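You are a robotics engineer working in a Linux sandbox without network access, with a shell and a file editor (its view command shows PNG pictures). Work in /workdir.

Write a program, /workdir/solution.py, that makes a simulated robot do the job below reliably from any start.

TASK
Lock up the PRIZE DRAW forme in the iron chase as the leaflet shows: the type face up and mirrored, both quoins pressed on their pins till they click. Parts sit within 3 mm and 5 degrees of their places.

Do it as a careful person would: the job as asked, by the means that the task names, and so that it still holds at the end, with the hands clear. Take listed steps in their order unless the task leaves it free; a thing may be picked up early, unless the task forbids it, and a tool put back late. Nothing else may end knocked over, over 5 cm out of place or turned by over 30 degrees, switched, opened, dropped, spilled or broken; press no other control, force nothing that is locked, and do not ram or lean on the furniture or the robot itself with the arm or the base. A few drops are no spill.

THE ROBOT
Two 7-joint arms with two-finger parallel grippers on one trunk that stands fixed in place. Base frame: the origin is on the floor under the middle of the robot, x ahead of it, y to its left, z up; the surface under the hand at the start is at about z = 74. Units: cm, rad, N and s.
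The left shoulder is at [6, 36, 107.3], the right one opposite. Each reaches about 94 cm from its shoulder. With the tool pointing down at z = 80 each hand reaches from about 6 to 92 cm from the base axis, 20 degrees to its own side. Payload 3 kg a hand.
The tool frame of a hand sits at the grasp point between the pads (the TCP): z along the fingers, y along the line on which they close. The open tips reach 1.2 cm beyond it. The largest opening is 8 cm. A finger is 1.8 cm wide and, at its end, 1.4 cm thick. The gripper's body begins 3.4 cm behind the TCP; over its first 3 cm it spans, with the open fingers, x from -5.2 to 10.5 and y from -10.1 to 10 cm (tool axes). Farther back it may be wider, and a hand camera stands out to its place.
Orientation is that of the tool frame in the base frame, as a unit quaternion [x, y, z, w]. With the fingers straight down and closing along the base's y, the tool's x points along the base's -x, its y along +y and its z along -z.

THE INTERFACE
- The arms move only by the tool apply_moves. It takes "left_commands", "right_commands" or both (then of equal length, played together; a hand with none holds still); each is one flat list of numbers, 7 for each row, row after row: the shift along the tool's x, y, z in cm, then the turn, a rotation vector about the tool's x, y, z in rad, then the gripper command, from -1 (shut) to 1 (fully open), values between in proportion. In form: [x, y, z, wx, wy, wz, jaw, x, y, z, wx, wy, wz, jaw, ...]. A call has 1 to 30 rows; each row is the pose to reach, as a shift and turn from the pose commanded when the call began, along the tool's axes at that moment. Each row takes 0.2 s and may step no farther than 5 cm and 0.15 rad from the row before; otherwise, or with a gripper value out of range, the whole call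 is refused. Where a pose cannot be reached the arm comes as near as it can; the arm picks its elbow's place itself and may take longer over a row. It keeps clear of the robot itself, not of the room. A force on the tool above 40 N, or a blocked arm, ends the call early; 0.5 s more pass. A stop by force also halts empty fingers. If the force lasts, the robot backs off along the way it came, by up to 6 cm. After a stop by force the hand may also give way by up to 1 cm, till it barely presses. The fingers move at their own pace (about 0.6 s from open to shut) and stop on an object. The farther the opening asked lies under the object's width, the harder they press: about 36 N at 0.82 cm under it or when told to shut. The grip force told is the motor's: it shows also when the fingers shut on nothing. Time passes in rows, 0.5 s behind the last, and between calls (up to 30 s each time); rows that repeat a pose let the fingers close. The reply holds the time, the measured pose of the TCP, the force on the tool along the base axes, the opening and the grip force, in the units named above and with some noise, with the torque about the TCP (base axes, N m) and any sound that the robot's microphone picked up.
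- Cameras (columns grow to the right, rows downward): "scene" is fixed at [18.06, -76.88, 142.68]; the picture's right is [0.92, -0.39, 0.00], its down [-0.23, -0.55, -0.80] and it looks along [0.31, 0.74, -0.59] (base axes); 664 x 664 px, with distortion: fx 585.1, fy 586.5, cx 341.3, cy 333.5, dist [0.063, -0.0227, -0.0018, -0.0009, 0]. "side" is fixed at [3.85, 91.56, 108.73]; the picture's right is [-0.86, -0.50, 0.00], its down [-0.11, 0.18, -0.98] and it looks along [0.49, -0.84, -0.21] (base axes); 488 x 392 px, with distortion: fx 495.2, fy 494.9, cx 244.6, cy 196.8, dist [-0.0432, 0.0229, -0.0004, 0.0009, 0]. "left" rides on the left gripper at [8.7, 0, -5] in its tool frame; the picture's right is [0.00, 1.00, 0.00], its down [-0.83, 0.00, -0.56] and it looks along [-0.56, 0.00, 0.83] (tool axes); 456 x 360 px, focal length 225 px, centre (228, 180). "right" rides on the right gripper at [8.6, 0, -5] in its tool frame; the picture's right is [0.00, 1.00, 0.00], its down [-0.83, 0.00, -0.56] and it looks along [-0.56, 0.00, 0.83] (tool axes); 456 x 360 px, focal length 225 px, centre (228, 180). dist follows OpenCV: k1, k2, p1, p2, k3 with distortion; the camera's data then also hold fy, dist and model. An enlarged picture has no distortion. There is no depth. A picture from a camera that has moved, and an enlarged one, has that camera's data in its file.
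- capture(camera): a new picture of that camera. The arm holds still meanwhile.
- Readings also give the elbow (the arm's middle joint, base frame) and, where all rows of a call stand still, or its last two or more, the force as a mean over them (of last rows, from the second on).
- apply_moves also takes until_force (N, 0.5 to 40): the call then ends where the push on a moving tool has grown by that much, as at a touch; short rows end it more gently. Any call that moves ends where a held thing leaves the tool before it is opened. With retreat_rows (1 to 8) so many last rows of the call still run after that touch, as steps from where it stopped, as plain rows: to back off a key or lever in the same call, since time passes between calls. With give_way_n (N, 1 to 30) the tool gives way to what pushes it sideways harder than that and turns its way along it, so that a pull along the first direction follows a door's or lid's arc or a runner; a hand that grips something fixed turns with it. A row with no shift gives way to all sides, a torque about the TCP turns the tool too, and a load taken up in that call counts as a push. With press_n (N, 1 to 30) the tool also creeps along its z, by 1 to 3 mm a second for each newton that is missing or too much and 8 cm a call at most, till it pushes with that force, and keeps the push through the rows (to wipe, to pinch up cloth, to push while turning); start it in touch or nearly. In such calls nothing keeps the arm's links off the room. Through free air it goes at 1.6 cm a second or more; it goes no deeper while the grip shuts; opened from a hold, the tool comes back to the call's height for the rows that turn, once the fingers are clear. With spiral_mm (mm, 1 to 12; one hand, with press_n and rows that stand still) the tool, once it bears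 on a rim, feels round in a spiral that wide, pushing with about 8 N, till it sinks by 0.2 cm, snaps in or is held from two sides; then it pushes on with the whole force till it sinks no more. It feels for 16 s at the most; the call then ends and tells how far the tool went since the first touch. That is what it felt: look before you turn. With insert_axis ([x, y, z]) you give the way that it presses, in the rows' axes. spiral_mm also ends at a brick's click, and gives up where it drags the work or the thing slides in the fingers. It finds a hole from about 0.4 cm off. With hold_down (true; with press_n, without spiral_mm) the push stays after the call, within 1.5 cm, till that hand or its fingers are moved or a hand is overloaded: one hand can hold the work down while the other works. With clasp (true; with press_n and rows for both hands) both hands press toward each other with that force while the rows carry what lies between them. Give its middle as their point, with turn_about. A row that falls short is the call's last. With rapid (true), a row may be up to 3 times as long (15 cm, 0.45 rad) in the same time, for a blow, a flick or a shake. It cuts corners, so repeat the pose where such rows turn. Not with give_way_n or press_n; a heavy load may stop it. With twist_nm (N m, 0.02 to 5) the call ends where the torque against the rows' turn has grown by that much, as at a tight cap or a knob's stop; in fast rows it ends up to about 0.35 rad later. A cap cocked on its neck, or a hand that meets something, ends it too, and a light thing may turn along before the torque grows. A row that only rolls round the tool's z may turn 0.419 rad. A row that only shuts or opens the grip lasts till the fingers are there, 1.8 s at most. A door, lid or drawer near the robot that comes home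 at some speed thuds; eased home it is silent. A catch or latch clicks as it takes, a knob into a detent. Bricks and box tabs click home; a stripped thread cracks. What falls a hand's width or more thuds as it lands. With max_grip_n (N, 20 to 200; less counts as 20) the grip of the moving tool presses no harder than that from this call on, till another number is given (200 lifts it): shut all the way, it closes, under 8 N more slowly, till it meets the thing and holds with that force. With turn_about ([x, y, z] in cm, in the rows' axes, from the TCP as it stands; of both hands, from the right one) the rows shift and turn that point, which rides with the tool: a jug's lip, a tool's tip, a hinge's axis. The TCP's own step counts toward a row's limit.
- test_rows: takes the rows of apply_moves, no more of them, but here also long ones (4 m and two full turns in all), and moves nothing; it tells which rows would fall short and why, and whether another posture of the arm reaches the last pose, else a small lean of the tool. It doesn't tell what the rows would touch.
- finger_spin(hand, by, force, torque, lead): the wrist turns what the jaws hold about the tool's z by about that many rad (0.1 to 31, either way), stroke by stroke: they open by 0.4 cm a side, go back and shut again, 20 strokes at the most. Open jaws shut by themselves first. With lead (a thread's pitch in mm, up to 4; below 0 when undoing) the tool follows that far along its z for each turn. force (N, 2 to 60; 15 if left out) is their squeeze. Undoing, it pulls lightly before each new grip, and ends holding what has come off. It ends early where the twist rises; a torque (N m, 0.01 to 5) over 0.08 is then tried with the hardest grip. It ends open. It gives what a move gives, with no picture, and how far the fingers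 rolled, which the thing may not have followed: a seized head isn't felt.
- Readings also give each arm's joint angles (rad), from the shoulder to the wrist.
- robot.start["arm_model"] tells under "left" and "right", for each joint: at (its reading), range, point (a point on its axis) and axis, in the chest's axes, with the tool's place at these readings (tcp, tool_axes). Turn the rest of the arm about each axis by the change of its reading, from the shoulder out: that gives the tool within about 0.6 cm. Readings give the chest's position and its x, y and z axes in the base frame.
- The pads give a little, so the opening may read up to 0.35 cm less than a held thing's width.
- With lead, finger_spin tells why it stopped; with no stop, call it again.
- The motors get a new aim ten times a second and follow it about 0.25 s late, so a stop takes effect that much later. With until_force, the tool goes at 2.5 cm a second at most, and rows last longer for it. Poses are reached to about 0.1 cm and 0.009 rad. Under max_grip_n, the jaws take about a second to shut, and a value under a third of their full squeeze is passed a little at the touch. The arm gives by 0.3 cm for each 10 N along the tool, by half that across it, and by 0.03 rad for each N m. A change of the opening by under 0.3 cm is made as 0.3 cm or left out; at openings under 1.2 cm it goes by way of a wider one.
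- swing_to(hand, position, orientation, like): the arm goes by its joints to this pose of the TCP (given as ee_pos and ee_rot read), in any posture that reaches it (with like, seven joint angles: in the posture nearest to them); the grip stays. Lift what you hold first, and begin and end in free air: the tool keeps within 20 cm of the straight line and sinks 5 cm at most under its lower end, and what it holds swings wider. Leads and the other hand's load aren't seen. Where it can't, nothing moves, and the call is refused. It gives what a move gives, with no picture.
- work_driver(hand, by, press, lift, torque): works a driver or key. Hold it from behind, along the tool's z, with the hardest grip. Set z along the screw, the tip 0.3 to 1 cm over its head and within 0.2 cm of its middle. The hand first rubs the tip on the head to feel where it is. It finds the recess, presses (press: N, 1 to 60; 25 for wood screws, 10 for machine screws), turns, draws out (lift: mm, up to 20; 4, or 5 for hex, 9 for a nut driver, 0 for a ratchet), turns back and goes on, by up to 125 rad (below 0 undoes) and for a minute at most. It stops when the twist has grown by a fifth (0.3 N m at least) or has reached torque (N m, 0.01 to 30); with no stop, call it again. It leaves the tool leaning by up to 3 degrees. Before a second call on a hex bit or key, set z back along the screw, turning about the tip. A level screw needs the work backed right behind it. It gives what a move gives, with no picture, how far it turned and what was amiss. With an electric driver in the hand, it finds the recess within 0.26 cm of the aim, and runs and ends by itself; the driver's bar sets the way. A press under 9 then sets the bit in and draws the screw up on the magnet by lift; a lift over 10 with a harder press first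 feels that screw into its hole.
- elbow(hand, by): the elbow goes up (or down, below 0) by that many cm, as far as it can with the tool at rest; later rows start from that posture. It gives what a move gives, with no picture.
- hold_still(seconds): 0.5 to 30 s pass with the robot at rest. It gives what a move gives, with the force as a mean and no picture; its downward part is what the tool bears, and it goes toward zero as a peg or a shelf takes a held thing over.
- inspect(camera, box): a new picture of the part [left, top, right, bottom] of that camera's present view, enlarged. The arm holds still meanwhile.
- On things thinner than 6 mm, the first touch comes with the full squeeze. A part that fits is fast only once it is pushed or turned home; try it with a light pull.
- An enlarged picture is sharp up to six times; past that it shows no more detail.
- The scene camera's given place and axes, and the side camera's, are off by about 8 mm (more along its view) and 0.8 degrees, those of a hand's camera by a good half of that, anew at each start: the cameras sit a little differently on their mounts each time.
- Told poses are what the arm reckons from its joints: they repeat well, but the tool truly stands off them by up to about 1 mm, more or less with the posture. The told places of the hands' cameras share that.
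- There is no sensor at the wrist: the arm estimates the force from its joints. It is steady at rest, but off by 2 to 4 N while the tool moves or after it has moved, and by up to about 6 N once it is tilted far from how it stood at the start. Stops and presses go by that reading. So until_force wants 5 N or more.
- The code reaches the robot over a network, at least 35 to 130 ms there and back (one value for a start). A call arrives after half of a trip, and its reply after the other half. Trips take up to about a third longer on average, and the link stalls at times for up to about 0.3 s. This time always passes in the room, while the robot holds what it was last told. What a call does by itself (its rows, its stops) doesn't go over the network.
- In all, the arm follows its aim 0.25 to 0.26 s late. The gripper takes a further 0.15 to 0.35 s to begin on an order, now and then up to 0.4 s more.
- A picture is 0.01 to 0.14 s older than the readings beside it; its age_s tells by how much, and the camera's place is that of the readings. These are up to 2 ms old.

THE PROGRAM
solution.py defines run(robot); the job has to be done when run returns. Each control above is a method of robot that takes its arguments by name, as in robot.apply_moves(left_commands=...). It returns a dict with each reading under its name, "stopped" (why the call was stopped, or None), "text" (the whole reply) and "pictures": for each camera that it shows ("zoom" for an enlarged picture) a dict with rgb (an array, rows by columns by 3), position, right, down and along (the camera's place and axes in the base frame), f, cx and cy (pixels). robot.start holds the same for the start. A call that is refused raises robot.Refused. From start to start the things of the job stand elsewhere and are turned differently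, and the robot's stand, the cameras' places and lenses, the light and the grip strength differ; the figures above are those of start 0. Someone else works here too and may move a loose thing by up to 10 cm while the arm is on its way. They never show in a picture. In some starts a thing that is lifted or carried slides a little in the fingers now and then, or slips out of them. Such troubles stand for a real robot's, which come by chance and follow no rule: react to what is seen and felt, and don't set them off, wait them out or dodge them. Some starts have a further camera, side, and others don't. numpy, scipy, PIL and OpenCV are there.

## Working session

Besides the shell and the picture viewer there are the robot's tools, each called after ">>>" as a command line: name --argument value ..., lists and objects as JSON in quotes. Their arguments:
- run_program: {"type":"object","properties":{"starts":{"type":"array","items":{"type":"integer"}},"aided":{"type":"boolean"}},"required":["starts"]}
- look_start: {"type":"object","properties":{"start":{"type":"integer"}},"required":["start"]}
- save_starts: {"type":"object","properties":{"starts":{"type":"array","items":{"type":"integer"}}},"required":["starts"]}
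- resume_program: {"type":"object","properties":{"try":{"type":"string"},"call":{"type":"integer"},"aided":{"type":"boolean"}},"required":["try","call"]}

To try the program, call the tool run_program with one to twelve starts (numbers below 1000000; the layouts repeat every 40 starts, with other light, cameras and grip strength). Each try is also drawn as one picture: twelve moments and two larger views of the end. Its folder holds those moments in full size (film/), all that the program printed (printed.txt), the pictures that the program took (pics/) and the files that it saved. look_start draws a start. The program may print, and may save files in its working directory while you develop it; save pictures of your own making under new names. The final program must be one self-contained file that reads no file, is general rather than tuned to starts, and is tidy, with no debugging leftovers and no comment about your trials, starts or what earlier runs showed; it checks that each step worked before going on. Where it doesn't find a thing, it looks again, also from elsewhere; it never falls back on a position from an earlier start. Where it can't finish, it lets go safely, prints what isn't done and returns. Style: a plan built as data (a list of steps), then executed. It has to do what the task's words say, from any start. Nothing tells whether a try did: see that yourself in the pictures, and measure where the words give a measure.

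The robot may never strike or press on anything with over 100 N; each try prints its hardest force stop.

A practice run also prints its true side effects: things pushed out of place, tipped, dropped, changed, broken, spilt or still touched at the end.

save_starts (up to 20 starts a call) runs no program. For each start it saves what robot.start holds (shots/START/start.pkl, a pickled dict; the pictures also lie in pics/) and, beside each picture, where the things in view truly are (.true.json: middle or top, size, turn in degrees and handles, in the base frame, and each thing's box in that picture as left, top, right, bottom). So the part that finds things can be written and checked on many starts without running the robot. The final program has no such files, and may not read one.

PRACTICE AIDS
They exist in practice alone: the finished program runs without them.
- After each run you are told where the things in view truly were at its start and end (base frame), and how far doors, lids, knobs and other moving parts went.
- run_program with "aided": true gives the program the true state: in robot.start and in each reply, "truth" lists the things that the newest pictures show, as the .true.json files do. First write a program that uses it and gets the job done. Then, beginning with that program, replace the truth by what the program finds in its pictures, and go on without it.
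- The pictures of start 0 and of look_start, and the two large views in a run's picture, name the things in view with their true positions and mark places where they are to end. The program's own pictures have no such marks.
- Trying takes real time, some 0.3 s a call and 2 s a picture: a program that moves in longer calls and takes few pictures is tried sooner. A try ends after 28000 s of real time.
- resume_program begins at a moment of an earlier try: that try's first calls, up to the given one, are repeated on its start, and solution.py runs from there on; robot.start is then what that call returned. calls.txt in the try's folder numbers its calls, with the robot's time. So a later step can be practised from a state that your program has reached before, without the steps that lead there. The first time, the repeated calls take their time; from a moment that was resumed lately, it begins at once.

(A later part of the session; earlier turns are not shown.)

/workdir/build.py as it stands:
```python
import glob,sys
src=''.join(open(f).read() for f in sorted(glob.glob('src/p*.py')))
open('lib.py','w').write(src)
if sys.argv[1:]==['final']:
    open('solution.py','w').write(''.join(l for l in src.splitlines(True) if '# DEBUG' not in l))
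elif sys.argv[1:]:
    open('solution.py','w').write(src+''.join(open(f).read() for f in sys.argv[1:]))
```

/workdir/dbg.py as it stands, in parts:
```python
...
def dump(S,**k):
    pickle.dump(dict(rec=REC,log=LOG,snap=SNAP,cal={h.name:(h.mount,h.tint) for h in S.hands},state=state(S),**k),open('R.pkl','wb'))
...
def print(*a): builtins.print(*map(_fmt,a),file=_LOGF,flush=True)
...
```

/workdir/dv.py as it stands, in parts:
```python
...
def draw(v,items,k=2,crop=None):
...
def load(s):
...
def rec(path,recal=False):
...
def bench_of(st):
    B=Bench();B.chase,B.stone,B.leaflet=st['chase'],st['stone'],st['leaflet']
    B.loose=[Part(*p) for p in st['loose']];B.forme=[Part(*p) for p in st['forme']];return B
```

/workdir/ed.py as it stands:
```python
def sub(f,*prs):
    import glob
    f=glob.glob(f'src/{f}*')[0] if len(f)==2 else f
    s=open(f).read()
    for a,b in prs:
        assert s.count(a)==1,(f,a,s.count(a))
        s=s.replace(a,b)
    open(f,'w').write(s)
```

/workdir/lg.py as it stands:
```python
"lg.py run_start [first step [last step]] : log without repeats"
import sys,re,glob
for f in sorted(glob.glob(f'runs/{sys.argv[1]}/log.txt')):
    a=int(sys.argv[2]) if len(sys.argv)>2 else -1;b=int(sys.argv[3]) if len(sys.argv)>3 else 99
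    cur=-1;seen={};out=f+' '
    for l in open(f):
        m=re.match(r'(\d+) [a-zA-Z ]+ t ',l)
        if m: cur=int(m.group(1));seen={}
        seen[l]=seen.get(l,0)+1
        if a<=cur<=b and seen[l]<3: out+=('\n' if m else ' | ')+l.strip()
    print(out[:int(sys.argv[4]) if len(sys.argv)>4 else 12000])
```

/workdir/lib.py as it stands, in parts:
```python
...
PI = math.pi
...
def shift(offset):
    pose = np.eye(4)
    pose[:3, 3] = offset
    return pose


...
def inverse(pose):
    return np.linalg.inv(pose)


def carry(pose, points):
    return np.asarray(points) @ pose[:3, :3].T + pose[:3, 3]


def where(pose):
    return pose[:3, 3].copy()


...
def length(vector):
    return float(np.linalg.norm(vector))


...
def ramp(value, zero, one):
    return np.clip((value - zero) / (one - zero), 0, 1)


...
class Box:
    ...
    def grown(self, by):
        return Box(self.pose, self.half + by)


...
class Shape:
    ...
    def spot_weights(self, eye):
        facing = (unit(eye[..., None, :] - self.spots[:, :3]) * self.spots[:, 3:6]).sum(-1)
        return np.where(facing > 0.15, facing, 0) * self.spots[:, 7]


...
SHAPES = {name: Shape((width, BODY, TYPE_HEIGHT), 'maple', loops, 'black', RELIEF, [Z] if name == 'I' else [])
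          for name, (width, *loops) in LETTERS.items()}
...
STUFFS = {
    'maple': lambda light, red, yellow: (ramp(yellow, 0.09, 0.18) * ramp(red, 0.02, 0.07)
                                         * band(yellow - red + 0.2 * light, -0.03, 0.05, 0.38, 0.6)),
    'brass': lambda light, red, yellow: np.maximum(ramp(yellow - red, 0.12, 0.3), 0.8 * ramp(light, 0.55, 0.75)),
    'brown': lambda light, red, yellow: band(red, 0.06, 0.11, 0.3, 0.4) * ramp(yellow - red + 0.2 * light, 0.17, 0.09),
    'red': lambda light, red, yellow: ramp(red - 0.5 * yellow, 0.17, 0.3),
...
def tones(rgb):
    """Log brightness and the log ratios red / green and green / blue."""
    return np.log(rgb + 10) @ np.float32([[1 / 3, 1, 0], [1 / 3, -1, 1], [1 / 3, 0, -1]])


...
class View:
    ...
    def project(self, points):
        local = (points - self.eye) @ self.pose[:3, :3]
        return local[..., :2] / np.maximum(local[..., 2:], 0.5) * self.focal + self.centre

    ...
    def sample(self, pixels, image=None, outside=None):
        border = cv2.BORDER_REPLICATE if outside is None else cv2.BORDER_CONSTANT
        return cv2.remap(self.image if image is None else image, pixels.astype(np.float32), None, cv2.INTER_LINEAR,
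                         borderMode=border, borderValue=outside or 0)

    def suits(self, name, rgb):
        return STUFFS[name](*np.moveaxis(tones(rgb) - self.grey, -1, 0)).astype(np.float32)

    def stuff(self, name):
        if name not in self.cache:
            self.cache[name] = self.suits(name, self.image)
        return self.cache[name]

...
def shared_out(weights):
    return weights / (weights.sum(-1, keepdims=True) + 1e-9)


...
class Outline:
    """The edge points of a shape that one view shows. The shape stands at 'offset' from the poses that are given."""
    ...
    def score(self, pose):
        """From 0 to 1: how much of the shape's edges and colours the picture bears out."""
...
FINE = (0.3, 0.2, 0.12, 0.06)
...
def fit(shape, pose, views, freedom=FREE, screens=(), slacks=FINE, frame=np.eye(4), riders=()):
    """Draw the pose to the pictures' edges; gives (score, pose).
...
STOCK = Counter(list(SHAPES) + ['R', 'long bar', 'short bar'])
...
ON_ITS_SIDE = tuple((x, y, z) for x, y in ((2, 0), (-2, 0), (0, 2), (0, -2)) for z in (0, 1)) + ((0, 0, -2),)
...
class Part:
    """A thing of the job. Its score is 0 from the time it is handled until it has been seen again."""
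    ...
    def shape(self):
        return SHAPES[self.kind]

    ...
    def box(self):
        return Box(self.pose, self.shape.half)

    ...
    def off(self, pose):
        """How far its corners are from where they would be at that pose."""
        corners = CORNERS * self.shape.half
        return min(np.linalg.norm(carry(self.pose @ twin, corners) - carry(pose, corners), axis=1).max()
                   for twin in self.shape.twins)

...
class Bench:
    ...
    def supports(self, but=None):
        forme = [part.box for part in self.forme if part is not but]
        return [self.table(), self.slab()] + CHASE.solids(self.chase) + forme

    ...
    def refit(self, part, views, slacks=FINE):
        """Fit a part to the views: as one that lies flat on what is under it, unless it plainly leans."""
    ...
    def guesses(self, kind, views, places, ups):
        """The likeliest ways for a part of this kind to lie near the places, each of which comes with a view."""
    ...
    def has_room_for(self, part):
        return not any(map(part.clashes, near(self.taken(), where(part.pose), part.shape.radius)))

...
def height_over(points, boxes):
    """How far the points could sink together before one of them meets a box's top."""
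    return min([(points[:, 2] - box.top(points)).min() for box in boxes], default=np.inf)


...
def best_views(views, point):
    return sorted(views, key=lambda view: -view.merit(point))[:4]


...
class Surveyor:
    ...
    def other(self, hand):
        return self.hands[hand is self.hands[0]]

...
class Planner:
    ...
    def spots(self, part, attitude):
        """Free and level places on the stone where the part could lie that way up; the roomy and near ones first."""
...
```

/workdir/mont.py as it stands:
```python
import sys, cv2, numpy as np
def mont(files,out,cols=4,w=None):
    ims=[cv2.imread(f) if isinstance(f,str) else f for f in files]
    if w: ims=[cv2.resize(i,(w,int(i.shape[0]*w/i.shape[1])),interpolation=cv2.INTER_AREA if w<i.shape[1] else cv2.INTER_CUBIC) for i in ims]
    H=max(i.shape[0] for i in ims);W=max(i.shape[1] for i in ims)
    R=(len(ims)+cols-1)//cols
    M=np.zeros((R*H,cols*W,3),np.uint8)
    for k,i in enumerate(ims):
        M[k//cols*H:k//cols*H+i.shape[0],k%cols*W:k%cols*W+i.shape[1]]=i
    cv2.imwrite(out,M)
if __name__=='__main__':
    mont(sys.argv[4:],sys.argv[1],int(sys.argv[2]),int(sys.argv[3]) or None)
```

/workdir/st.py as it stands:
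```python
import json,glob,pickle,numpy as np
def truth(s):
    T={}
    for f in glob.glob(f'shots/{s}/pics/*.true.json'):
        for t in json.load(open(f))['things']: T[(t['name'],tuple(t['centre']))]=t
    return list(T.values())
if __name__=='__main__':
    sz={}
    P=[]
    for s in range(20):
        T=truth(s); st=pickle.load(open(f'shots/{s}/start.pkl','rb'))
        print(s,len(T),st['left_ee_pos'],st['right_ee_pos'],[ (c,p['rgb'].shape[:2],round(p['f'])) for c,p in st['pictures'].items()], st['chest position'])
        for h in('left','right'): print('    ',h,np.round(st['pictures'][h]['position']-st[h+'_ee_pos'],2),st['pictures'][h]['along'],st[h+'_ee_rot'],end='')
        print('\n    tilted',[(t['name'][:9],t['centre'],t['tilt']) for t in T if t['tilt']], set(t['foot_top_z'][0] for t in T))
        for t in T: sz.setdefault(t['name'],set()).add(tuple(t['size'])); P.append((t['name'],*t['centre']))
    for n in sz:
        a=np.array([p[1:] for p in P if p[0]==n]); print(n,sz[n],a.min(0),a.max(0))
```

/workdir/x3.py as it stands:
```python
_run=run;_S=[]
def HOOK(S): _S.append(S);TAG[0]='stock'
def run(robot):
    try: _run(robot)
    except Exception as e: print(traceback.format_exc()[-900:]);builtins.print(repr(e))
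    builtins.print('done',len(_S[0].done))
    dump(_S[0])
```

```bash
cd /workdir && free -m; ls -la runs/016_start3 runs/016_start7 | head -30; tail -3 runs/016_start3/calls.txt runs/016_start15/log.txt; cat runs/016_start3/printed.txt | tail -3; python - <<'E'
import pickle
R=pickle.load(open('runs/016_start12/R.pkl','rb'))
print(len(R['rec']),set(d['pic']['rgb'].shape for d in R['rec']))
E
python lg.py 016_start14 -1 -1; python lg.py 016_start14 9 9 2000;python lg.py 016_start14 15 15 1200;  python lg.py 016_start12 -1 -1; python lg.py 016_start12 5 5 1400; python lg.py 016_start12 14 14 1400; python lg.py 016_start15
```

```text
               total        used        free      shared  buff/cache   available
Mem:            3984         359        2884          13         969        3624
Swap:              0           0           0
runs/016_start3:
total 124
drwxr-xr-x  4 agent agent   4096 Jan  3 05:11 .
drwxr-xr-x 57 agent agent   4096 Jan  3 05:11 ..
drwxr-xr-x  2 agent agent   4096 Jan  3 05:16 .link
-rw-r--r--  1 agent agent    108 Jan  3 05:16 log.txt
drwxr-xr-x  2 agent agent   4096 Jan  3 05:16 pics
-rw-r--r--  1 agent agent      0 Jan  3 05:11 printed.txt
-rw-r--r--  1 agent agent 102729 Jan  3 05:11 solution.py

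runs/016_start7:
total 124
drwxr-xr-x  4 agent agent   4096 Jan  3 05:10 .
drwxr-xr-x 57 agent agent   4096 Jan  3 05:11 ..
drwxr-xr-x  2 agent agent   4096 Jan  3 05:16 .link
-rw-r--r--  1 agent agent     19 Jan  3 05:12 log.txt
drwxr-xr-x  2 agent agent   4096 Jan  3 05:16 pics
-rw-r--r--  1 agent agent      0 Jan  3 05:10 printed.txt
-rw-r--r--  1 agent agent 102729 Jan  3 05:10 solution.py
219 {(360, 456, 3)}
runs/016_start14/log.txt  | scores 0.616 0.858 | recognise [65.61 -25.8 75.92] short quoin 0.883 True 0.601 | recognise [74.43 54.45 76.02] R 0.762 True 0.42 | recognise [43.03 28.32 75.63] R 0.784 False 8.56e-07 | recognise [77.59 14.57 74.75] long bar 0.364 False 0.421 | recognise [77.59 3.68 74.75] long bar 0.329 True 0.466 | recognise [77.6 0.82 74.75] long bar 0.324 True 0.46 | recognise [77.7 -4.16 74.75] long bar 0.306 False 0.457 | recognise [69.29 13.97 78.1] quad 0.262 True 0.192
runs/016_start14/log.txt 
9 quad t 641.9 pic 95 | recognise [44.92 9 75.84] long bar 0.276 False 0.752 | recognise [46.69 18.93 78.92] quad 0.23 True 0.215 | recognise [46.76 7.12 78.94] quad 0.154 False 0.511 | recognise [51.57 4.33 78.01] quad 0.225 True 0.262 | recognise [46.84 12.63 79.03] quad 0.178 True 0.212 | recognise [54.7 2.59 77.87] quad 0.261 True 0.162 | recognise [46.7 15.61 78.9] quad 0.321 True 0.733 | recognise [67.23 24.98 77.92] quad 0.174 True 1.11e-07 | recognise [77.67 12.59 74.75] long bar 0.332 True 0.462 | recognise [77.14 -3.12 78.8] long bar 0.287 True 0.468 | recognise [44.59 8.83 75.16] long bar 0.296 True 0.776 | recognise [77.71 5.37 74.75] long bar 0.319 True 0.112 | recognise [77.58 19.09 74.75] long bar 0.265 False 1.49e-08 | recognise [77.06 15.28 78.59] long bar 0.265 True 0.5 | recognise [77.74 -5.42 74.75] long bar 0.299 True 0.54 | recognise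 [43.02 18.45 75.12] quad 0.507 False 2.31e-07 | grasp left [1.06 0 -0.45] lean 0.38 open 6.78 | hover 0.55 [0.15 -0.11 -0.02] 0 | rival 0 | width -0.08 | lay left [49.24 -9.99 76.47] 0.35 0.841 | quad: a pose was out of reach | lay left [49.24 -9.99 76.47] 0.35 0.841 | in hand 0.99 0.99 [-0.04 -0.01 -0.04] [-0.01] | seen 0.91 0.32 | grasp left [0 0 -0.79] lean 0.32 open 3.99 | hover 0.79 [0.15 -0.1 0.42] 0.355 | rival 0.28 | width -0.05 | in hand 0.28 0.28 [0.07 0 0] [0] | chase 0.85 [-0.02 0 0.03] 0.0003 | landing [1.8 0.16 0.18] | chase 0.87 [0.08 0.01 -0.01] 0.0002 | seen 0.92 0 | lag [0.09 1.86] | push [-1 0 0] left 0 [-3.99 -2.18 1.6] 1.6 | chase 0.88 [0.01 -0.01 0] -0.0011 | seen 0.93 0 | chase 0.86 [0.01 -0.01 0.02] -0.0004 | chase 0.81 [-0.06 0.05 -0.01] 0.0008 | audit 0.159 | lag [0.04 0.08]
runs/016_start14/log.txt 
15 long bar t 1509.9 pic 199 | recognise [46.52 11.1 78.98] long bar 0.186 True 0.482 | recognise [46.49 7.7 78.92] long bar 0.162 False 0.465 | recognise [67.1 24.24 77.98] long bar 0.157 True 0.681 | recognise [44.67 9.01 75.06] long bar 0.232 True 0.452 | recognise [44.76 12.69 75.12] long bar 0.262 True 0.776 | recognise [44.99 17.44 76.06] long bar 0.187 False 0.501 | recognise [77.78 9.69 74.81] long bar 0.296 True 0.466 | recognise [77.8 13.02 74.75] long bar 0.293 True 0.689 | recognise [77.19 12.58 78.88] long bar 0.305 False 0.417 | recognise [77.77 -5.3 74.75] long bar 0.32 True 0.52 | recognise [77.7 22.45 74.75] long bar 0.309 True 0.414 | recognise [77 7.77 78.83] long bar 0.292 True 0.458 | recognise [77.75 1.15 74.75] long bar 0.307 True 0.439 | recognise [77.81 16.96 74.75] long bar 0.306 True 9.31e-08 | recognise [46.68 14.18 78.92] long bar 0.143 True 0.523 | recognise [67.26 25.18 77.92] long bar 0.156 True 0.321 | recognise [46.72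 9.83 78.97] long bar 0.204 True 0.59 | recognise [46.67 17.57 78.88] long bar 0.123 True 0.139 | recognise [44.92 16.08 75.94] long bar 0.266 True 0.56 | recognise [45.07 13.34 76.21] long bar 0.229 True 0.56
runs/016_start12/log.txt  | scores 0.638 0.746 | recognise [70.57 -33.63 76.25] short quoin 0.952 True 3.66e-07 | recognise [78.19 43.79 76.2] R 0.845 True 0.403 | recognise [47.82 34.93 74.93] I 0.34 False 9.31e-08 | recognise [74.7 14.95 77.65] quad 0.24 False 0.398 | recognise [48.55 49.61 74.82] long bar 0.339 False 0.569 | recognise [74.76 7.7 77.59] quad 0.218 True 0.736 | recognise [80.62 31.11 76.39] I 0.183 False 0.488 | recognise [74.32 -7.3 78.29] quad 0.218 True 2.45e-07
runs/016_start12/log.txt 
5 I t 532.7 pic 80 | recognise [47.7 34.97 74.91] I 0.35 False 2.97e-07 | recognise [74.41 -5.79 78.29] I 0.15 True 0.211 | recognise [46.56 45.43 75.07] long bar 0.318 False 0.548 | recognise [80.48 39.55 77.15] I 0.14 True 0.499 | recognise [58.36 42.39 76.39] long bar 0.282 True 0.24 | recognise [73.85 -41.12 75.08] long bar 0.173 True 0.664 | recognise [79.52 -3.68 77.77] long bar 0.235 True 0.654 | recognise [47.94 34.95 74.92] I 0.554 False 5.49e-07 | grasp left [0.81 0 0.66] lean 0.38 open 6.78 | hover 0.78 [0.02 -0.04 0.04] 0 | rival 0 | width -0.1 | lay left [78.17 25.04 76.81] 0.35 0.841 | I: a pose was out of reach | lay left [78.17 25.04 76.81] 0.35 0.841 | in hand 0.61 0.61 [-0.07 0.01 0.01] [-0.04] | seen 0.96 0 | grasp left [0 0 1.41] lean 0 open 6.78 | hover 0.86 [0.02 -0.01 -0.01] 0 | rival 0 | width -0.14 | in hand 0.7 0.7 [-0.11 -0.01 0.12] [0] | chase 0.64 [-0.02 -0.04 -0.04] -0.0003 | landing [0.55 0.16 0.24] | chase 0.84 [0.03 0 -0.03] 0.0011 | seen 0.9 0 | lag [0.09 0.59] | push [-1 0 0] left 0 [3.37 4.17 1.6] -3.1 | chase 0.79 [0.01 0.01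 -0.03] 0.0003 | seen 0.88 0 | chase 0.33 [0 0 -0.05] 0.0011 | chase 0.83 [0.01 -0.02 0.01] -0.0039 | audit 0.188 | lag [0.13 0.03]
runs/016_start12/log.txt 
14 short bar t 1357.4 pic 181 | drag right [84.56 -32.67 77.58] [2.6 0 0] | seen 0.27 0.62 | short bar: the short bar is not where it was put | recognise [86.63 -32.68 75.08] short bar 0.942 False 9.5e-07 | drag right [86.62 -32.64 77.53] [0 2.6 0] | seen 0.96 0 | drag right [86.83 -30.12 77.57] [0 1.7 0] | seen 0.95 0 | drag right [86.94 -28.44 77.57] [-0.42 0.42 0] | seen 0.96 0 | drag right [86.76 -28.02 77.57] [-0.21 0.21 0] | chase 0.82 [0.14 -0.1 0.06] 0.0005 | chase 0.85 [-0.05 0.02 0.03] -0.0011 | audit 0.259 | drag right [86.84 -27.83 77.57] [-0.3 0 0] | drag right [87 -27.81 77.57] [-0.6 0 0] | seen 0.97 0 | drag right [87.3 -27.87 77.57] [-0.6 0 0] | seen 0.95 0 | drag right [87.71 -27.85 77.57] [-1 0 0] | seen 0.97 0 | chase 0.82 [0.05 -0.01 0.01] 0.0011 | chase 0.85 [-0.06 0.03 -0.01] 0.0008 | audit 0.18 | drag right [87.38 -27.88 77.57] [-1 0 0] | seen 0.02 0 | short bar: the short bar is not where it was put | recognise [87.58 -27.99 75.08] short bar 0.94 False 5.25e-07 | drag right [87.58 -27.94 77.53] [-1 0 0] | seen 0.02 0 | recognise [87.86 -28.05 75.08] short bar 0.944 False 5.72e-07 | drag right [87.85 -28 77.54] [-1 0 0] | drag right [87.76 -28.13 77.57] [-1 0 0] | chase 0.81 [0.01 0.02 0.04] 0.0017 | chase 0.85 [-0.02 -0.03 0.02] -0.0011 | audit 0.192 | drag right [87.4 -28.25 77.57] [-0.42 0.42 0] | drag right [87.56 -27.94 77.5
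runs/016_start15/log.txt  | scores 0.542 0.693
0 long bar t 67.1 pic 34 | grasp left [9.55 0 0.79] lean 0 open 3.39 | hover 0.94 [0.21 0.11 0.03] 0 | rival 0.932 | width -0.04 | in hand 0.88 0.88 [-0.12 -0.02 -0.01] [0] | chase 0.79 [-0.04 -0.07 0.04] -0.0002 | long bar: the long bar cannot go in as it is held | lay left [71.18 -9.08 76.02] 1.49e-08 0.000734 | in hand 0.98 0.98 [0.04 -0.01 -0.04] [0] | seen 0.84 0tail: option used in invalid context -- 3
```

```bash
cd /workdir && cat > t2.py <<'E'
from dv import *
R=pickle.load(open('runs/016_start14/R.pkl','rb'))
for k in ('0','9','10','15'): print(k,[(p[0],where(p[1]).round(1),round(p[2],2)) for p in R['snap'][k]['loose'] if p[0] in('long bar','quad')])
R['rec']=R['rec'][:260];R['log']=R['log'][:900];pickle.dump(R,open('runs/016_start14/R.pkl','wb'))
V,B,R=rec('016_start14');B=bench_of(R['snap']['15'])
p=Part('long bar',shift([63.2,-10.3,76])); 
for tag in ('stock','9','15'):
    vs=[v for v in V if v.tag==tag][:40 if tag=='stock' else 17];bv=best_views(vs,where(p.pose))
    print(tag,[(v.n,round(B.refit(Part('long bar',p.pose),[v]).score,2)) for v in bv],B.refit(Part('long bar',p.pose),bv).score)
mont([draw(v,[(p.shape,p.pose)],1) for v in bv],'o.png',4,w=400)
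E
python t2.py; grep -n "recognise" runs/016_start14/log.txt | awk '$(NF-2)>0.4'; du -sh runs; df -h . | tail -1
```

```text
0 [('long bar', array([63.2, -5.5, 75.9]), 0.88)]
9 []
10 []
15 []
stock [(22, 0.88), (10, 0.97), (17, 0.88), (23, 0.88)] 0.7939122649325862
9 [(98, 0.93), (103, 0.94), (97, 0.91), (106, 0.93)] 0.8593763965680496
15 [(213, 0.96), (207, 0.95), (200, 0.9), (206, 0.89)] 0.8652985663404102
2:   recognise [65.61 -25.8 75.92] short quoin 0.883 True 0.601
3:   recognise [74.43 54.45 76.02] R 0.762 True 0.42
4:   recognise [43.03 28.32 75.63] R 0.784 False 8.56e-07
152:   recognise [43.02 18.45 75.12] quad 0.507 False 2.31e-07
504:   recognise [63.26 -10.23 75.95] long bar 0.879 True 2.34e-06
510:   recognise [63.22 -10.74 75.95] long bar 0.867 True 2.25e-06
2.5G	runs
/dev/vda        252G  4.0G   78G   5% /
```

View /workdir/o.png

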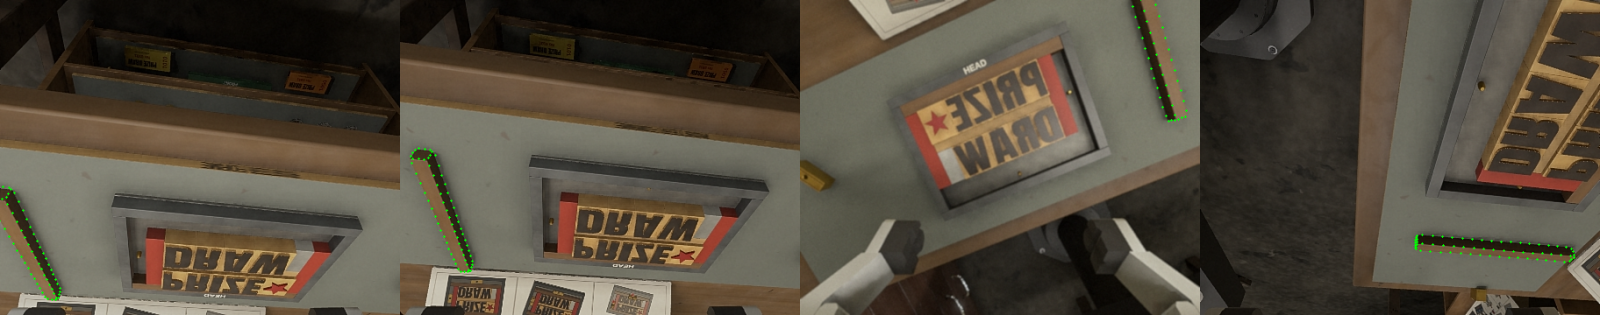

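```bash
cd /workdir && cat t_det2.py; ls runs/*/R.pkl | tr '\n' ' ' | sed 's/runs.//g;s/.R.pkl//g'; ls shots | tr '\n' ' '; cat > t2.py <<'E'
from dv import *
ims=[]
for run,kind,pt in (('016_start12','I',[47.8,34.9,74.9]),('016_start14','quad',[43.1,18.5,75.1]),('016_start11','I',[63.2,45.8,74.9])):
    V,B,R=rec(run);B=bench_of(R['snap']['0']);pt=np.array(pt)
    B.loose=[p for p in B.loose if p.kind!=kind]
    vs=[v for v in V if v.tag in('stock','9') and length(v.project(pt)-v.centre)<60 and length(v.eye-pt)<24][:4]
    G=sorted(B.guesses(kind,vs,[(pt,v) for v in vs],ON_ITS_SIDE),key=lambda p:-p.score);p=G[0]
    print(run,[v.n for v in vs],[round(g.score,2) for g in G],where(p.pose),p.pose[2,:3],[round(B.refit(Part(kind,p.pose),[v]).score,2) for v in vs])
    ims+=[draw(v,[(p.shape,p.pose)],2,(pt,4)) for v in vs]+[np.zeros((330,330,3),np.uint8)]*(4-len(vs))
mont(ims,'o.png',4)
E
python t2.py
```

```text
from dv import *
from t_det import report
import io,contextlib
def one(path):
    if path in('010_start12','010_start16'): return ''
    with contextlib.redirect_stdout(io.StringIO()): V,B,R=rec(path,path<'012')
    s=int(path.split('start')[1])
    if 'snap' in R and '0' in R['snap']: B=bench_of(R['snap']['0'])
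    B.loose=[];B.stone[2,3]=B.chase[2,3]-.4
    V=[v for v in V if v.tag=='stock'];k=max(i for i in range(1,24) if length(V[i].eye-V[i-1].eye)<.3 and V[i].focal>1.3*V[0].focal)
    t=time.time();found=B.discover(V[k+1:k+16],B.places())
    sus=[]
    for p in found:
        if B.missing() and B.has_room_for(p) and p.score>.1 and all(length(where(p.pose)-where(q.pose))>2.5 for q in sus): sus.append(p)
    return report(s%40,B,found)+f' {time.time()-t:.0f}s {dict(B.missing())} '+' '.join(f'{p.kind}{p.score:.2f}@{p.pose[0,3]:.0f},{p.pose[1,3]:.0f}' for p in sus[:6])
if __name__=='__main__':
    from multiprocessing import Pool
    cv2.setNumThreads(1)
    for r in Pool(2).imap(one,[f.split('/')[1] for a in sys.argv[1:] for f in sorted(glob.glob(f'runs/{a}*/R.pkl'))]): print(r,flush=True)
010_start10 010_start12 010_start14 010_start16 010_start3 011_start16 012_start13 012_start18 012_start2 012_start4 012_start6 013_start13 013_start2 013_start4 013_start6 014_start0 014_start13 014_start15 014_start2 014_start4 015_start0 015_start13 015_start15 015_start2 015_start4 015_start6 016_start1 016_start11 016_start12 016_start13 016_start14 0 1 10 11 12 13 14 15 16 17 18 19 2 3 4 5 6 7 8 9 Traceback (most recent call last):
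  File "/workdir/t2.py", line 7, in <module>
    G=sorted(B.guesses(kind,vs,[(pt,v) for v in vs],ON_ITS_SIDE),key=lambda p:-p.score);p=G[0]
                                                                                          ~^^^
IndexError: list index out of range
```

View /workdir/o.png

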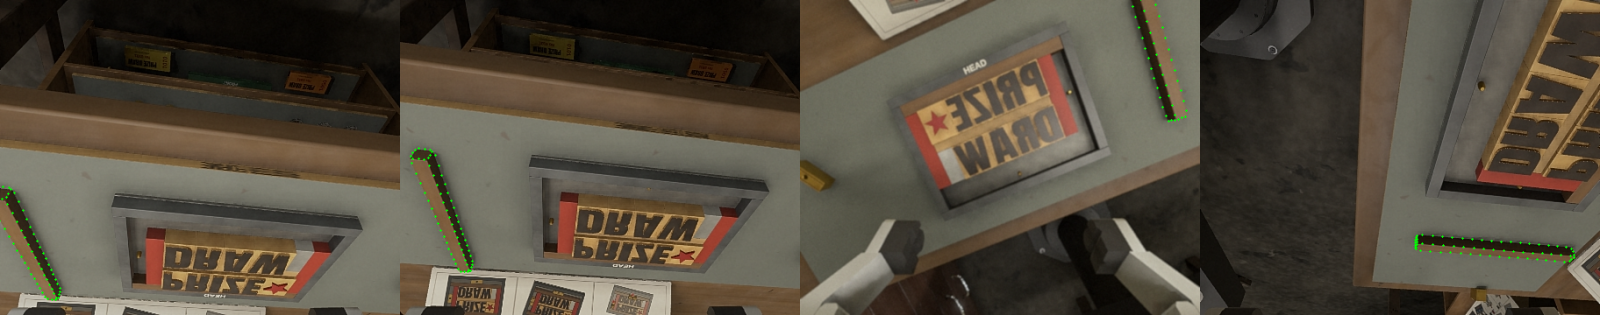

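```bash
cd /workdir && sed -i 's/v.project(pt)-v.centre/v.project(pt)-v.size\/2/' t2.py && python t2.py | sed 's/np.float64//g'
```

```text
016_start12 [40, 41, 42, 43] [0.34, 0.34, (0.27), 0.21, 0.21, 0.2, (0.09), (0.08), 0.0] [47.809 34.967 74.893] [ 1. -0. -0.] [0.25, 0.4, (0.23), 0.54]
016_start14 [159, 160, 161, 162] [0.47, 0.47, 0.47, 0.47, (0.19), (0.15), 0.0, 0.0] [43.156 18.447 75.139] [ 1.  0. -0.] [0.36, 0.6, 0.8, 0.55]
016_start11 [38, 39, 40] [0.62, 0.62, 0.62, 0.58, 0.58, 0.58, 0.58] [63.286 45.84  74.868] [ 1.  0. -0.] [0.58, 0.66, 0.72]
```

View /workdir/o.png

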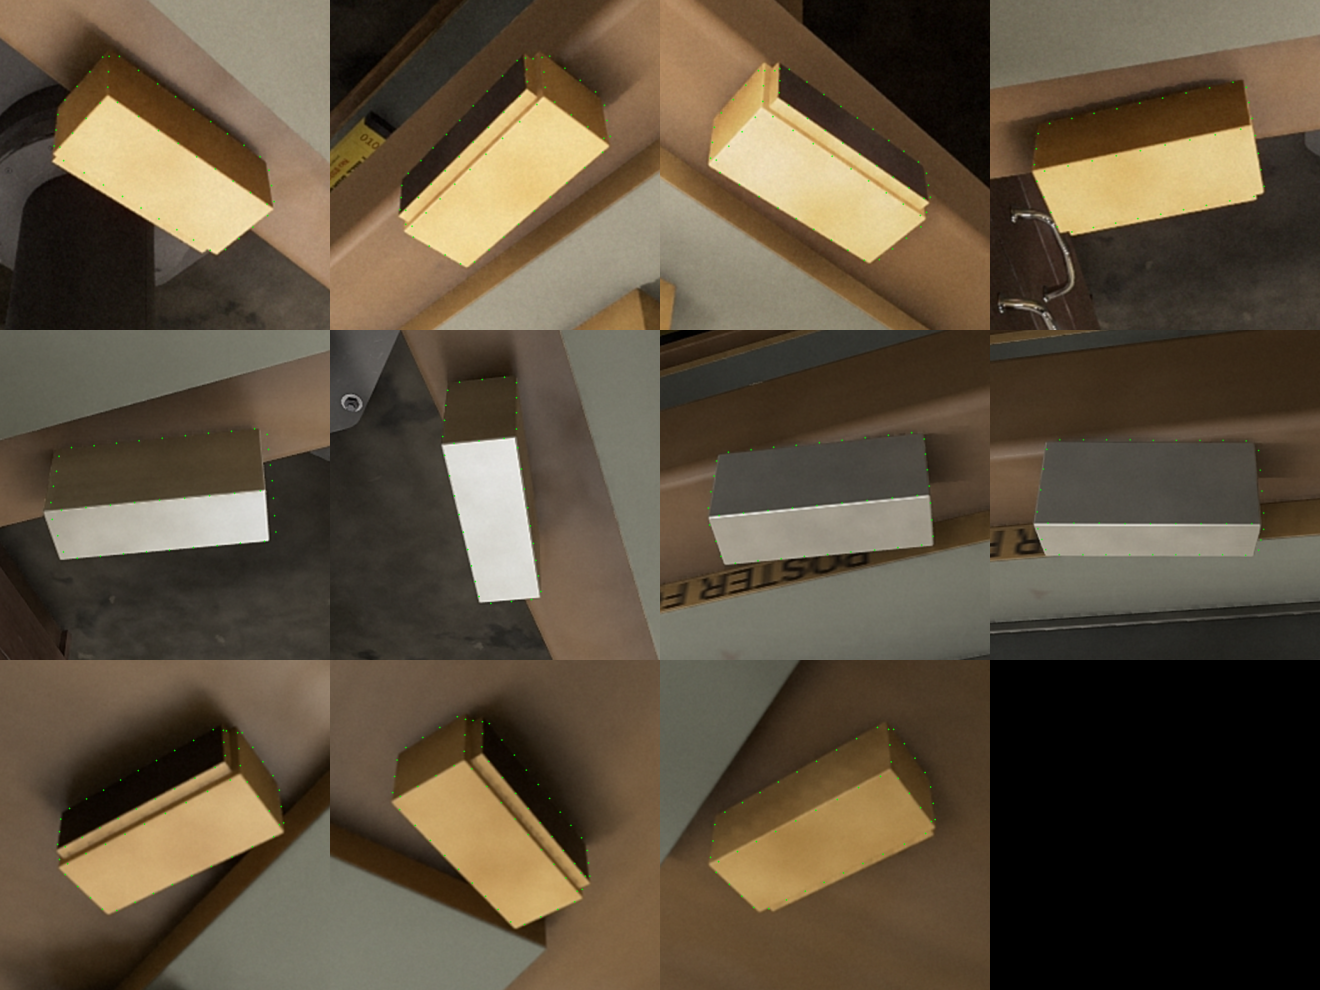

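```bash
cd /workdir && cat > t2.py <<'E'
from dv import *
for run,kind,pt in (('016_start12','I',[47.8,34.9,74.9]),('016_start14','quad',[43.1,18.5,75.1]),('016_start11','I',[63.2,45.8,74.9])):
    V,B,R=rec(run);B=bench_of(R['snap']['0']);pt=np.array(pt)
    B.loose=[p for p in B.loose if p.kind!=kind]
    vs=[v for v in V if v.tag in('stock','9') and length(v.project(pt)-v.size/2)<60 and length(v.eye-pt)<24][:4]
    G=sorted(B.guesses(kind,vs,[(pt,v) for v in vs],ON_ITS_SIDE),key=lambda p:-p.score);p=G[0];sh=p.shape
    for v in vs:
        o=Outline(sh,p.pose,v);pts=carry(p.pose,sh.spots[:,:3]);w=sh.spot_weights(carry(inverse(p.pose),v.eye));c=v.sample(v.project(pts)[None])[0]
        ink=sh.spots[:,6]>0;su=np.where(ink,v.suits(sh.ink or sh.stuff,c),v.suits(sh.stuff,c));col=.15+.85*shared_out(w)@su
        up=(sh.spots[:,3:6]@p.pose[2,:3])>.5;side=(w>0)&~up&~ink
        print(kind,v.n,'edge %.2f col %.2f'%(o.score(p.pose)/col,col),'top',c[up].mean(0).round(),(tones(c[up])-v.grey).mean(0).round(2),su[up].mean().round(2),'side',(tones(c[side])-v.grey).mean(0).round(2),su[side].mean().round(2))
E
python t2.py 2>&1| sed 's/np.float64//g'; cat t_det.py
```

```text
I 40 edge 0.44 col 0.58 top [235. 211. 156.] [0.32 0.03 0.18] 0.22 side [-0.85  0.31  0.58] 1.0
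I 41 edge 0.66 col 0.59 top [237. 210. 144.] [0.41 0.04 0.24] 0.46 side [-0.63  0.28  0.56] 1.0
I 42 edge 0.51 col 0.38 top [231. 210. 157.] [0.4  0.02 0.16] 0.08 side [0.16 0.13 0.39] 1.0
I 43 edge 0.65 col 0.82 top [224. 196. 130.] [0.53 0.05 0.27] 0.67 side [-0.76  0.34  0.65] 1.0
quad 159 edge 0.30 col 0.53 top [197. 193. 183.] [ 0.69 -0.02 -0.05] 1.0 side [-0.41  0.12  0.22] 0.0
quad 160 edge 0.73 col 0.78 top [219. 218. 212.] [ 0.69 -0.03 -0.07] 1.0 side [-0.68  0.15  0.24] 0.0
quad 161 edge 0.85 col 0.91 top [159. 152. 137.] [ 0.51  0.   -0.  ] 1.0 side [-0.18  0.   -0.01] 0.8
quad 162 edge 0.53 col 0.75 top [159. 152. 137.] [0.64 0.01 0.  ] 1.0 side [-0.01  0.   -0.01] 0.6
I 38 edge 0.78 col 0.73 top [202. 166. 112.] [0.43 0.16 0.27] 1.0 side [-0.59  0.27  0.52] 1.0
I 39 edge 0.79 col 0.82 top [197. 159.  98.] [0.44 0.18 0.35] 1.0 side [-0.53  0.27  0.5 ] 1.0
I 40 edge 0.65 col 1.00 top [175. 138.  80.] [0.51 0.19 0.41] 1.0 side [-0.14  0.24  0.43] 1.0
from dv import *
def report(s,B,found=()):
    T=true_parts(s);out=[];ok=[]
    for n,P,tilt in T:
        c=[p for p in B.loose if length(where(p.pose)-where(P))<1.5]
        p=c[0] if c else None
        if p:
            tl=np.degrees(np.arccos(np.clip(p.pose[2,2] if len(p.shape.twins)<4 else abs(p.pose[2,2]),-1,1)));e=where(p.pose)-where(P)
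            dy=np.degrees(wrap((heading(p.pose[:3,0])-heading(P[:3,0]))*min(2,len(p.shape.twins))))
            if p.kind==n and length(e)<.35 and abs(tl-tilt)<5 and(abs(dy)<10 or tilt>60): ok.append(p.score);continue
            out.append(f'{n}({tilt})->{p.kind} {p.score:.2f} e{length(e):.2f} t{tl:.0f} y{dy:.0f}')
        else: out.append(f'{n}({tilt}) MISSED {max([p.score for p in found if p.kind==n and length(where(p.pose)-where(P))<1],default=0):.2f}')
    ex=[f'{p.kind} {p.score:.2f}' for p in B.loose if all(length(where(p.pose)-where(P))>=1.5 for n,P,t in T)]
    return f'{s} ok{len(ok)} {np.percentile(ok,[0,50]).round(2)} {out} extra {ex}'
def one(s):
    C,V=load(s);V=[v for v in V if v.tag!='first']
    B=Bench();B.chase=C;B.stone,B.leaflet=pickle.load(open('bench.pkl','rb'))[s]
    t=time.time();found=B.discover(V,B.places())
    mont([draw(v,[(p.shape,p.pose,f'{p.kind} {p.score:.2f}') for p in B.loose]) for v in V if v.focal>300],f'v/det{s}.png',3,660)
    pickle.dump(B,open(f'v/B{s}.pkl','wb'))
    return report(s,B,found)+f' {time.time()-t:.0f}s'
if __name__=='__main__':
    from multiprocessing import Pool
    cv2.setNumThreads(1)
    for r in Pool(2).imap(one,[int(a) for a in sys.argv[1:]] or S12): print(r,flush=True)
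```

```bash
cd /workdir && time python t_det2.py 015 016 011 012_start18 010_start3 010_start10 2>&1 | cut -c1-260; cat > e.py <<'E'
from ed import sub
sub('p2',
("""        return STUFFS[name](*np.moveaxis(tones(rgb) - self.grey, -1, 0)).astype(np.float32)
""","""        washed_out = 0.8 * ramp(rgb[..., 0], 205, 230) * (name == 'maple')
        return np.maximum(STUFFS[name](*np.moveaxis(tones(rgb) - self.grey, -1, 0)), washed_out)
"""),
("""            self.cache[name] = self.suits(name, self.image)
""","""            self.cache[name] = np.uint8(255 * self.suits(name, self.image))
"""),
("""    def sample(self, pixels, image=None, outside=None):
        border = cv2.BORDER_REPLICATE if outside is None else cv2.BORDER_CONSTANT
        return cv2.remap(self.image if image is None else image, pixels.astype(np.float32), None, cv2.INTER_LINEAR,
                         borderMode=border, borderValue=outside or 0)
""",'''    def sample(self, pixels):
        return cv2.remap(self.image, np.float32(pixels), None, cv2.INTER_LINEAR, borderMode=cv2.BORDER_REPLICATE)
'''),
("""def camera_pose(""",'''def read_map(shares, pixels):
    """The values, from 0 to 1, that a map of bytes has at the pixels."""
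    return cv2.remap(shares, np.float32(pixels), None, cv2.INTER_LINEAR, borderValue=64) / np.float32(255)


def camera_pose('''),
("max(self.sample(pixels, edges).mean() for","max(read_map(edges, pixels).mean() for"),
("self.sample(pixels, self.stuff(stuff)).mean()","read_map(self.stuff(stuff), pixels).mean()"),
("[size * ramp(np.cos(angle - 2 * PI * k / self.BINS), 0.45, 0.85)\n","[np.uint8(255 * size * ramp(np.cos(angle - 2 * PI * k / self.BINS), 0.45, 0.85))\n"),
("view.sample(pixels, image, outside=0.25) for image in maps","read_map(each, pixels) for each in maps"),
("    def score(self, pose):","    def score(self, pose, tolerance):"),
("max(0.06, 0.9 * self.pixel)","max(tolerance, 0.9 * self.pixel)"),
("""        colours = view.sample(view.project(points)[None])[0]
""","""        weights *= 0.4 + 0.6 * ramp(shape.spots[:, 3:6] @ pose[2, :3], 0, 1)  # sides take on the bench's colour
        colours = view.sample(view.project(points)[None])[0]
"""),
("""    return float(worth @ [outline.score(pose) for outline in outlines] * ramp(shares.max(), 0.05, 0.35)), pose
""","""    scores = [outline.score(pose, 0.06 if len(views) == 1 else 0.11) for outline in outlines]
    return float(worth @ scores * ramp(shares.max(), 0.05, 0.35)), pose
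"""))
sub('p3',
("shape, hits, tried = SHAPES[kind], [], []","shape, hits, drafts = SHAPES[kind], [], []"),
("""            if hint < 0.45 or len(tried) == 10:
                break
            gap = height_over(carry(pose, shape.skin), [box.grown([-0.4, -0.4, 0]) for box in self.supports()])
""","""            if hint < 0.45 or len(drafts) >= (15 if sum(part.score > 1.4 for part in drafts) > 2 else 80):
                break
            gap = height_over(carry(pose, shape.skin), supports)
"""),
("""        for hint, pose, view in sorted(hits""","""        supports = [box.grown([-0.4, -0.4, 0]) for box in self.supports()]
        for hint, pose, view in sorted(hits"""),
("""            if self.has_room_for(part) and all(part.off(other) > 0.4 for other in tried):
                tried.append(part.pose)
                yield self.refit(part, best_views(views, where(part.pose)))
""","""            alike = [other for other in drafts if length(where(other.pose) - where(part.pose)) < 0.4]
            if all(part.off(other.pose) > 0.4 for other in alike) and self.has_room_for(part):
                part.score = hint + fit(shape, part.pose, [view], slacks=FINE[::2])[0]
                drafts.append(part)
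        drafts.sort(key=lambda part: -part.score)
        return [self.refit(part, best_views(views, where(part.pose))) for part in drafts[:4 + 4 * STOCK[kind]]]
"""))
sub('p3',("len(drafts) >= (15 if sum(part.score > 1.4 for part in drafts) > 2 else 80)","len(drafts) == (150 if shape.is_bar else 30)"))
E
python e.py && python build.py dbg.py x3.py && echo NEW && time python t_det2.py 015 016 011 012_start18 010_start3 010_start10 2>&1 | cut -c1-260
```

```text
0 ok15 [0.63 0.72] ['reglet(7) MISSED 0.52'] extra ['long quoin 0.71', 'short quoin 0.61'] 47s {'reglet': 1} reglet0.52@67,-34 reglet0.40@66,-34 reglet0.31@71,-33 long bar0.28@79,34 quad0.28@31,19 reglet0.27@76,-32
13 ok15 [0.58 0.66] ['Z(22) MISSED 0.52'] extra ['long quoin 0.59'] 42s {'Z': 1, 'short quoin': 1} short quoin0.54@51,-14 Z0.52@68,44 quad0.22@71,17 I0.19@71,28 Z0.20@69,43 Z0.12@71,44
15 ok14 [0.59 0.74] ['I(0) MISSED 0.49', 'long bar(90)->long bar 0.70 e0.22 t0 y-2'] extra ['short quoin 0.60'] 29s {'I': 1, 'long quoin': 1} I0.49@57,21 long quoin0.46@57,10 quad0.23@84,47 quad0.23@52,50 quad0.21@52,25 I0.14@71,41
2 ok15 [0.67 0.72] ['R(32) MISSED 0.51'] extra ['long quoin 0.63', 'short quoin 0.62'] 34s {'R': 1} R0.51@68,42 quad0.26@32,45 long bar0.25@43,44 long bar0.22@34,4 I0.19@64,37 reglet0.19@67,48
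4 ok16 [0.61 0.71] [] extra ['short quoin 0.60', 'long quoin 0.58'] 25s {} 
6 ok14 [0.56 0.68] ['P(0) MISSED 0.54', 'Z(23) MISSED 0.51'] extra ['long quoin 0.62'] 43s {'P': 1, 'Z': 1, 'short quoin': 1} P0.54@58,38 short quoin0.53@46,-8 Z0.51@47,44 quad0.30@71,1 long bar0.22@77,25 long bar0.20@55,-39
1 ok15 [0.57 0.73] ['Z(21) MISSED 0.54'] extra ['long quoin 0.64'] 42s {'Z': 1, 'short quoin': 1} Z0.54@51,44 short quoin0.64@33,-11 long bar0.36@34,26 quad0.28@59,16 quad0.25@56,17 I0.20@66,-26
11 ok13 [0.65 0.83] ['P(21) MISSED 0.48', 'I(90) MISSED 0.72', 'A(31) MISSED 0.53'] extra ['long quoin 0.58'] 46s {'P': 1, 'I': 1, 'A': 1, 'short quoin': 1} A0.53@48,44 I0.72@63,46 P0.48@68,30 short quoin0.68@40,-25 long bar0.25@44,-39 quad0.23@56,17
12 ok13 [0.61 0.7 ] ['I(90) MISSED 0.61', 'R(23) MISSED 0.44', 'short bar(90)->short bar 0.56 e0.60 t38 y-3'] extra ['long quoin 0.57'] 44s {'R': 1, 'I': 1, 'short quoin': 1} short quoin0.48@71,-34 R0.44@78,44 I0.61@48,35 quad0.30@75,15 long bar0.29@49,50 quad
13 ok15 [0.56 0.68] ['Z(22) MISSED 0.53'] extra ['short quoin 0.60', 'long quoin 0.59'] 43s {'Z': 1} Z0.53@68,44 quad0.22@71,18 D0.13@46,33 Z0.10@71,44
14 ok12 [0.64 0.74] ['R(90) MISSED 0.60', 'R(23) MISSED 0.49', 'quad(90) MISSED 0.34', 'long bar(0) MISSED 0.00'] extra ['long quoin 0.56'] 64s {'R': 2, 'quad': 1, 'long bar': 1, 'short quoin': 1} short quoin0.54@66,-26 R0.49@74,54 R0.60@43,28 long bar0.41@78,
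multiprocessing.pool.RemoteTraceback: 
"""
Traceback (most recent call last):
  File "/workdir/t_det2.py", line 6, in one
    with contextlib.redirect_stdout(io.StringIO()): V,B,R=rec(path,path<'012')
                                                          ~~~^^^^^^^^^^^^^^^^^
  File "/workdir/dv.py", line 54, in rec
    m,B.chase,ok=find_mount(*map(list,zip(*pr)),B.chase);print(path,h,len(pr),ok,where(B.chase))
                 ~~~~~~~~~~^^^^^^^^^^^^^^^^^^^^^^^^^^^^^
TypeError: find_mount() missing 2 required positional arguments: 'chase_views' and 'chase'
"""

The above exception was the direct cause of the following exception:

Traceback (most recent call last):
  File "/workdir/t_det2.py", line 19, in <module>
    for r in Pool(2).imap(one,[f.split('/')[1] for a in sys.argv[1:] for f in sorted(glob.glob(f'runs/{a}*/R.pkl'))]): print(r,flush=True)
             ~~~~~~~~~~~~^^^^^^^^^^^^^^^^^^^^^^^^^^^^^^^^^^^^^^^^^^^^^^^^^^^^^^^^^^^^^^^^^^^^^^^^^^^^^^^^^^^^^^^^^^^^
TypeError: find_mount() missing 2 required positional arguments: 'chase_views' and 'chase'
NEW
0 ok15 [0.66 0.75] ['reglet(7) MISSED 0.53'] extra ['long quoin 0.75', 'short quoin 0.64'] 51s {'reglet': 1} reglet0.53@67,-34 reglet0.47@66,-34 reglet0.33@71,-33 quad0.30@31,3 long bar0.28@79,34 reglet0.26@64,-36
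13 ok15 [0.63 0.73] ['Z(22) MISSED 0.52'] extra ['long quoin 0.62', 'short quoin 0.58'] 48s {'Z': 1} Z0.52@68,44 quad0.23@71,17 Z0.20@69,43 Z0.13@71,44
15 ok15 [0.57 0.75] ['long bar(90)->long bar 0.77 e0.22 t0 y-2'] extra ['short quoin 0.63'] 29s {'long quoin': 1} long quoin0.52@57,10 quad0.26@52,25 quad0.26@52,50 quad0.23@52,38 quad0.18@84,-36 long quoin0.13@58,8
2 ok15 [0.7  0.75] ['R(32) MISSED 0.50'] extra ['long quoin 0.68', 'short quoin 0.66'] 42s {'R': 1} R0.50@68,42 R0.23@31,45 quad0.22@31,20 R0.20@31,31 R0.19@60,16 R0.26@66,43
4 ok16 [0.66 0.73] [] extra ['long quoin 0.66', 'short quoin 0.64'] 35s {} 
6 ok15 [0.59 0.72] ['Z(23) MISSED 0.52'] extra ['long quoin 0.67', 'short quoin 0.57'] 40s {'Z': 1} Z0.52@47,44 Z0.12@41,7 Z0.11@70,42 Z0.15@65,-35
1 ok15 [0.59 0.76] ['Z(21) MISSED 0.55'] extra ['long quoin 0.70'] 59s {'Z': 1, 'short quoin': 1} Z0.55@51,44 short quoin0.70@33,-11 quad0.29@56,17 quad0.20@31,-21 quad0.18@31,19 I0.16@65,-27
11 ok13 [0.69 0.88] ['P(21) MISSED 0.49', 'I(90) MISSED 0.73', 'A(31) MISSED 0.53'] extra ['long quoin 0.64'] 50s {'P': 1, 'I': 1, 'A': 1, 'short quoin': 1} A0.53@48,44 I0.73@63,46 short quoin0.71@40,-25 P0.49@68,30 quad0.28@39,-7 quad0.26@56,17
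12 ok13 [0.67 0.73] ['I(90) MISSED 0.65', 'R(23) MISSED 0.45', 'short bar(90)->short bar 0.61 e0.29 t0 y-2'] extra ['long quoin 0.64'] 45s {'R': 1, 'I': 1, 'short quoin': 1} short quoin0.53@71,-34 I0.65@48,35 R0.45@78,44 quad0.24@47,45 I0.21@80,32 R0.21@46,32
13 ok15 [0.61 0.74] ['Z(22) MISSED 0.53'] extra ['short quoin 0.65', 'long quoin 0.62'] 36s {'Z': 1} Z0.53@68,44 quad0.23@47,33 quad0.23@71,18 Z0.11@71,44
14 ok13 [0.67 0.76] ['R(90) MISSED 0.64', 'R(23) MISSED 0.50', 'quad(90) MISSED 0.44'] extra ['long quoin 0.66', 'short quoin 0.61'] 41s {'R': 2, 'quad': 1} R0.50@74,54 R0.64@43,28 quad0.44@43,18 long bar0.40@77,14 long bar0.39@77,19 quad0.39@70,13
multiprocessing.pool.RemoteTraceback: 
"""
Traceback (most recent call last):
  File "/workdir/t_det2.py", line 6, in one
    with contextlib.redirect_stdout(io.StringIO()): V,B,R=rec(path,path<'012')
                                                          ~~~^^^^^^^^^^^^^^^^^
  File "/workdir/dv.py", line 54, in rec
    m,B.chase,ok=find_mount(*map(list,zip(*pr)),B.chase);print(path,h,len(pr),ok,where(B.chase))
                 ~~~~~~~~~~^^^^^^^^^^^^^^^^^^^^^^^^^^^^^
TypeError: find_mount() missing 2 required positional arguments: 'chase_views' and 'chase'
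"""

The above exception was the direct cause of the following exception:

Traceback (most recent call last):
  File "/workdir/t_det2.py", line 19, in <module>
    for r in Pool(2).imap(one,[f.split('/')[1] for a in sys.argv[1:] for f in sorted(glob.glob(f'runs/{a}*/R.pkl'))]): print(r,flush=True)
             ~~~~~~~~~~~~^^^^^^^^^^^^^^^^^^^^^^^^^^^^^^^^^^^^^^^^^^^^^^^^^^^^^^^^^^^^^^^^^^^^^^^^^^^^^^^^^^^^^^^^^^^^
TypeError: find_mount() missing 2 required positional arguments: 'chase_views' and 'chase'
real	4m11.829s
user	8m2.636s
sys	0m13.175s

real	4m21.921s
user	8m25.650s
sys	0m10.099s
```

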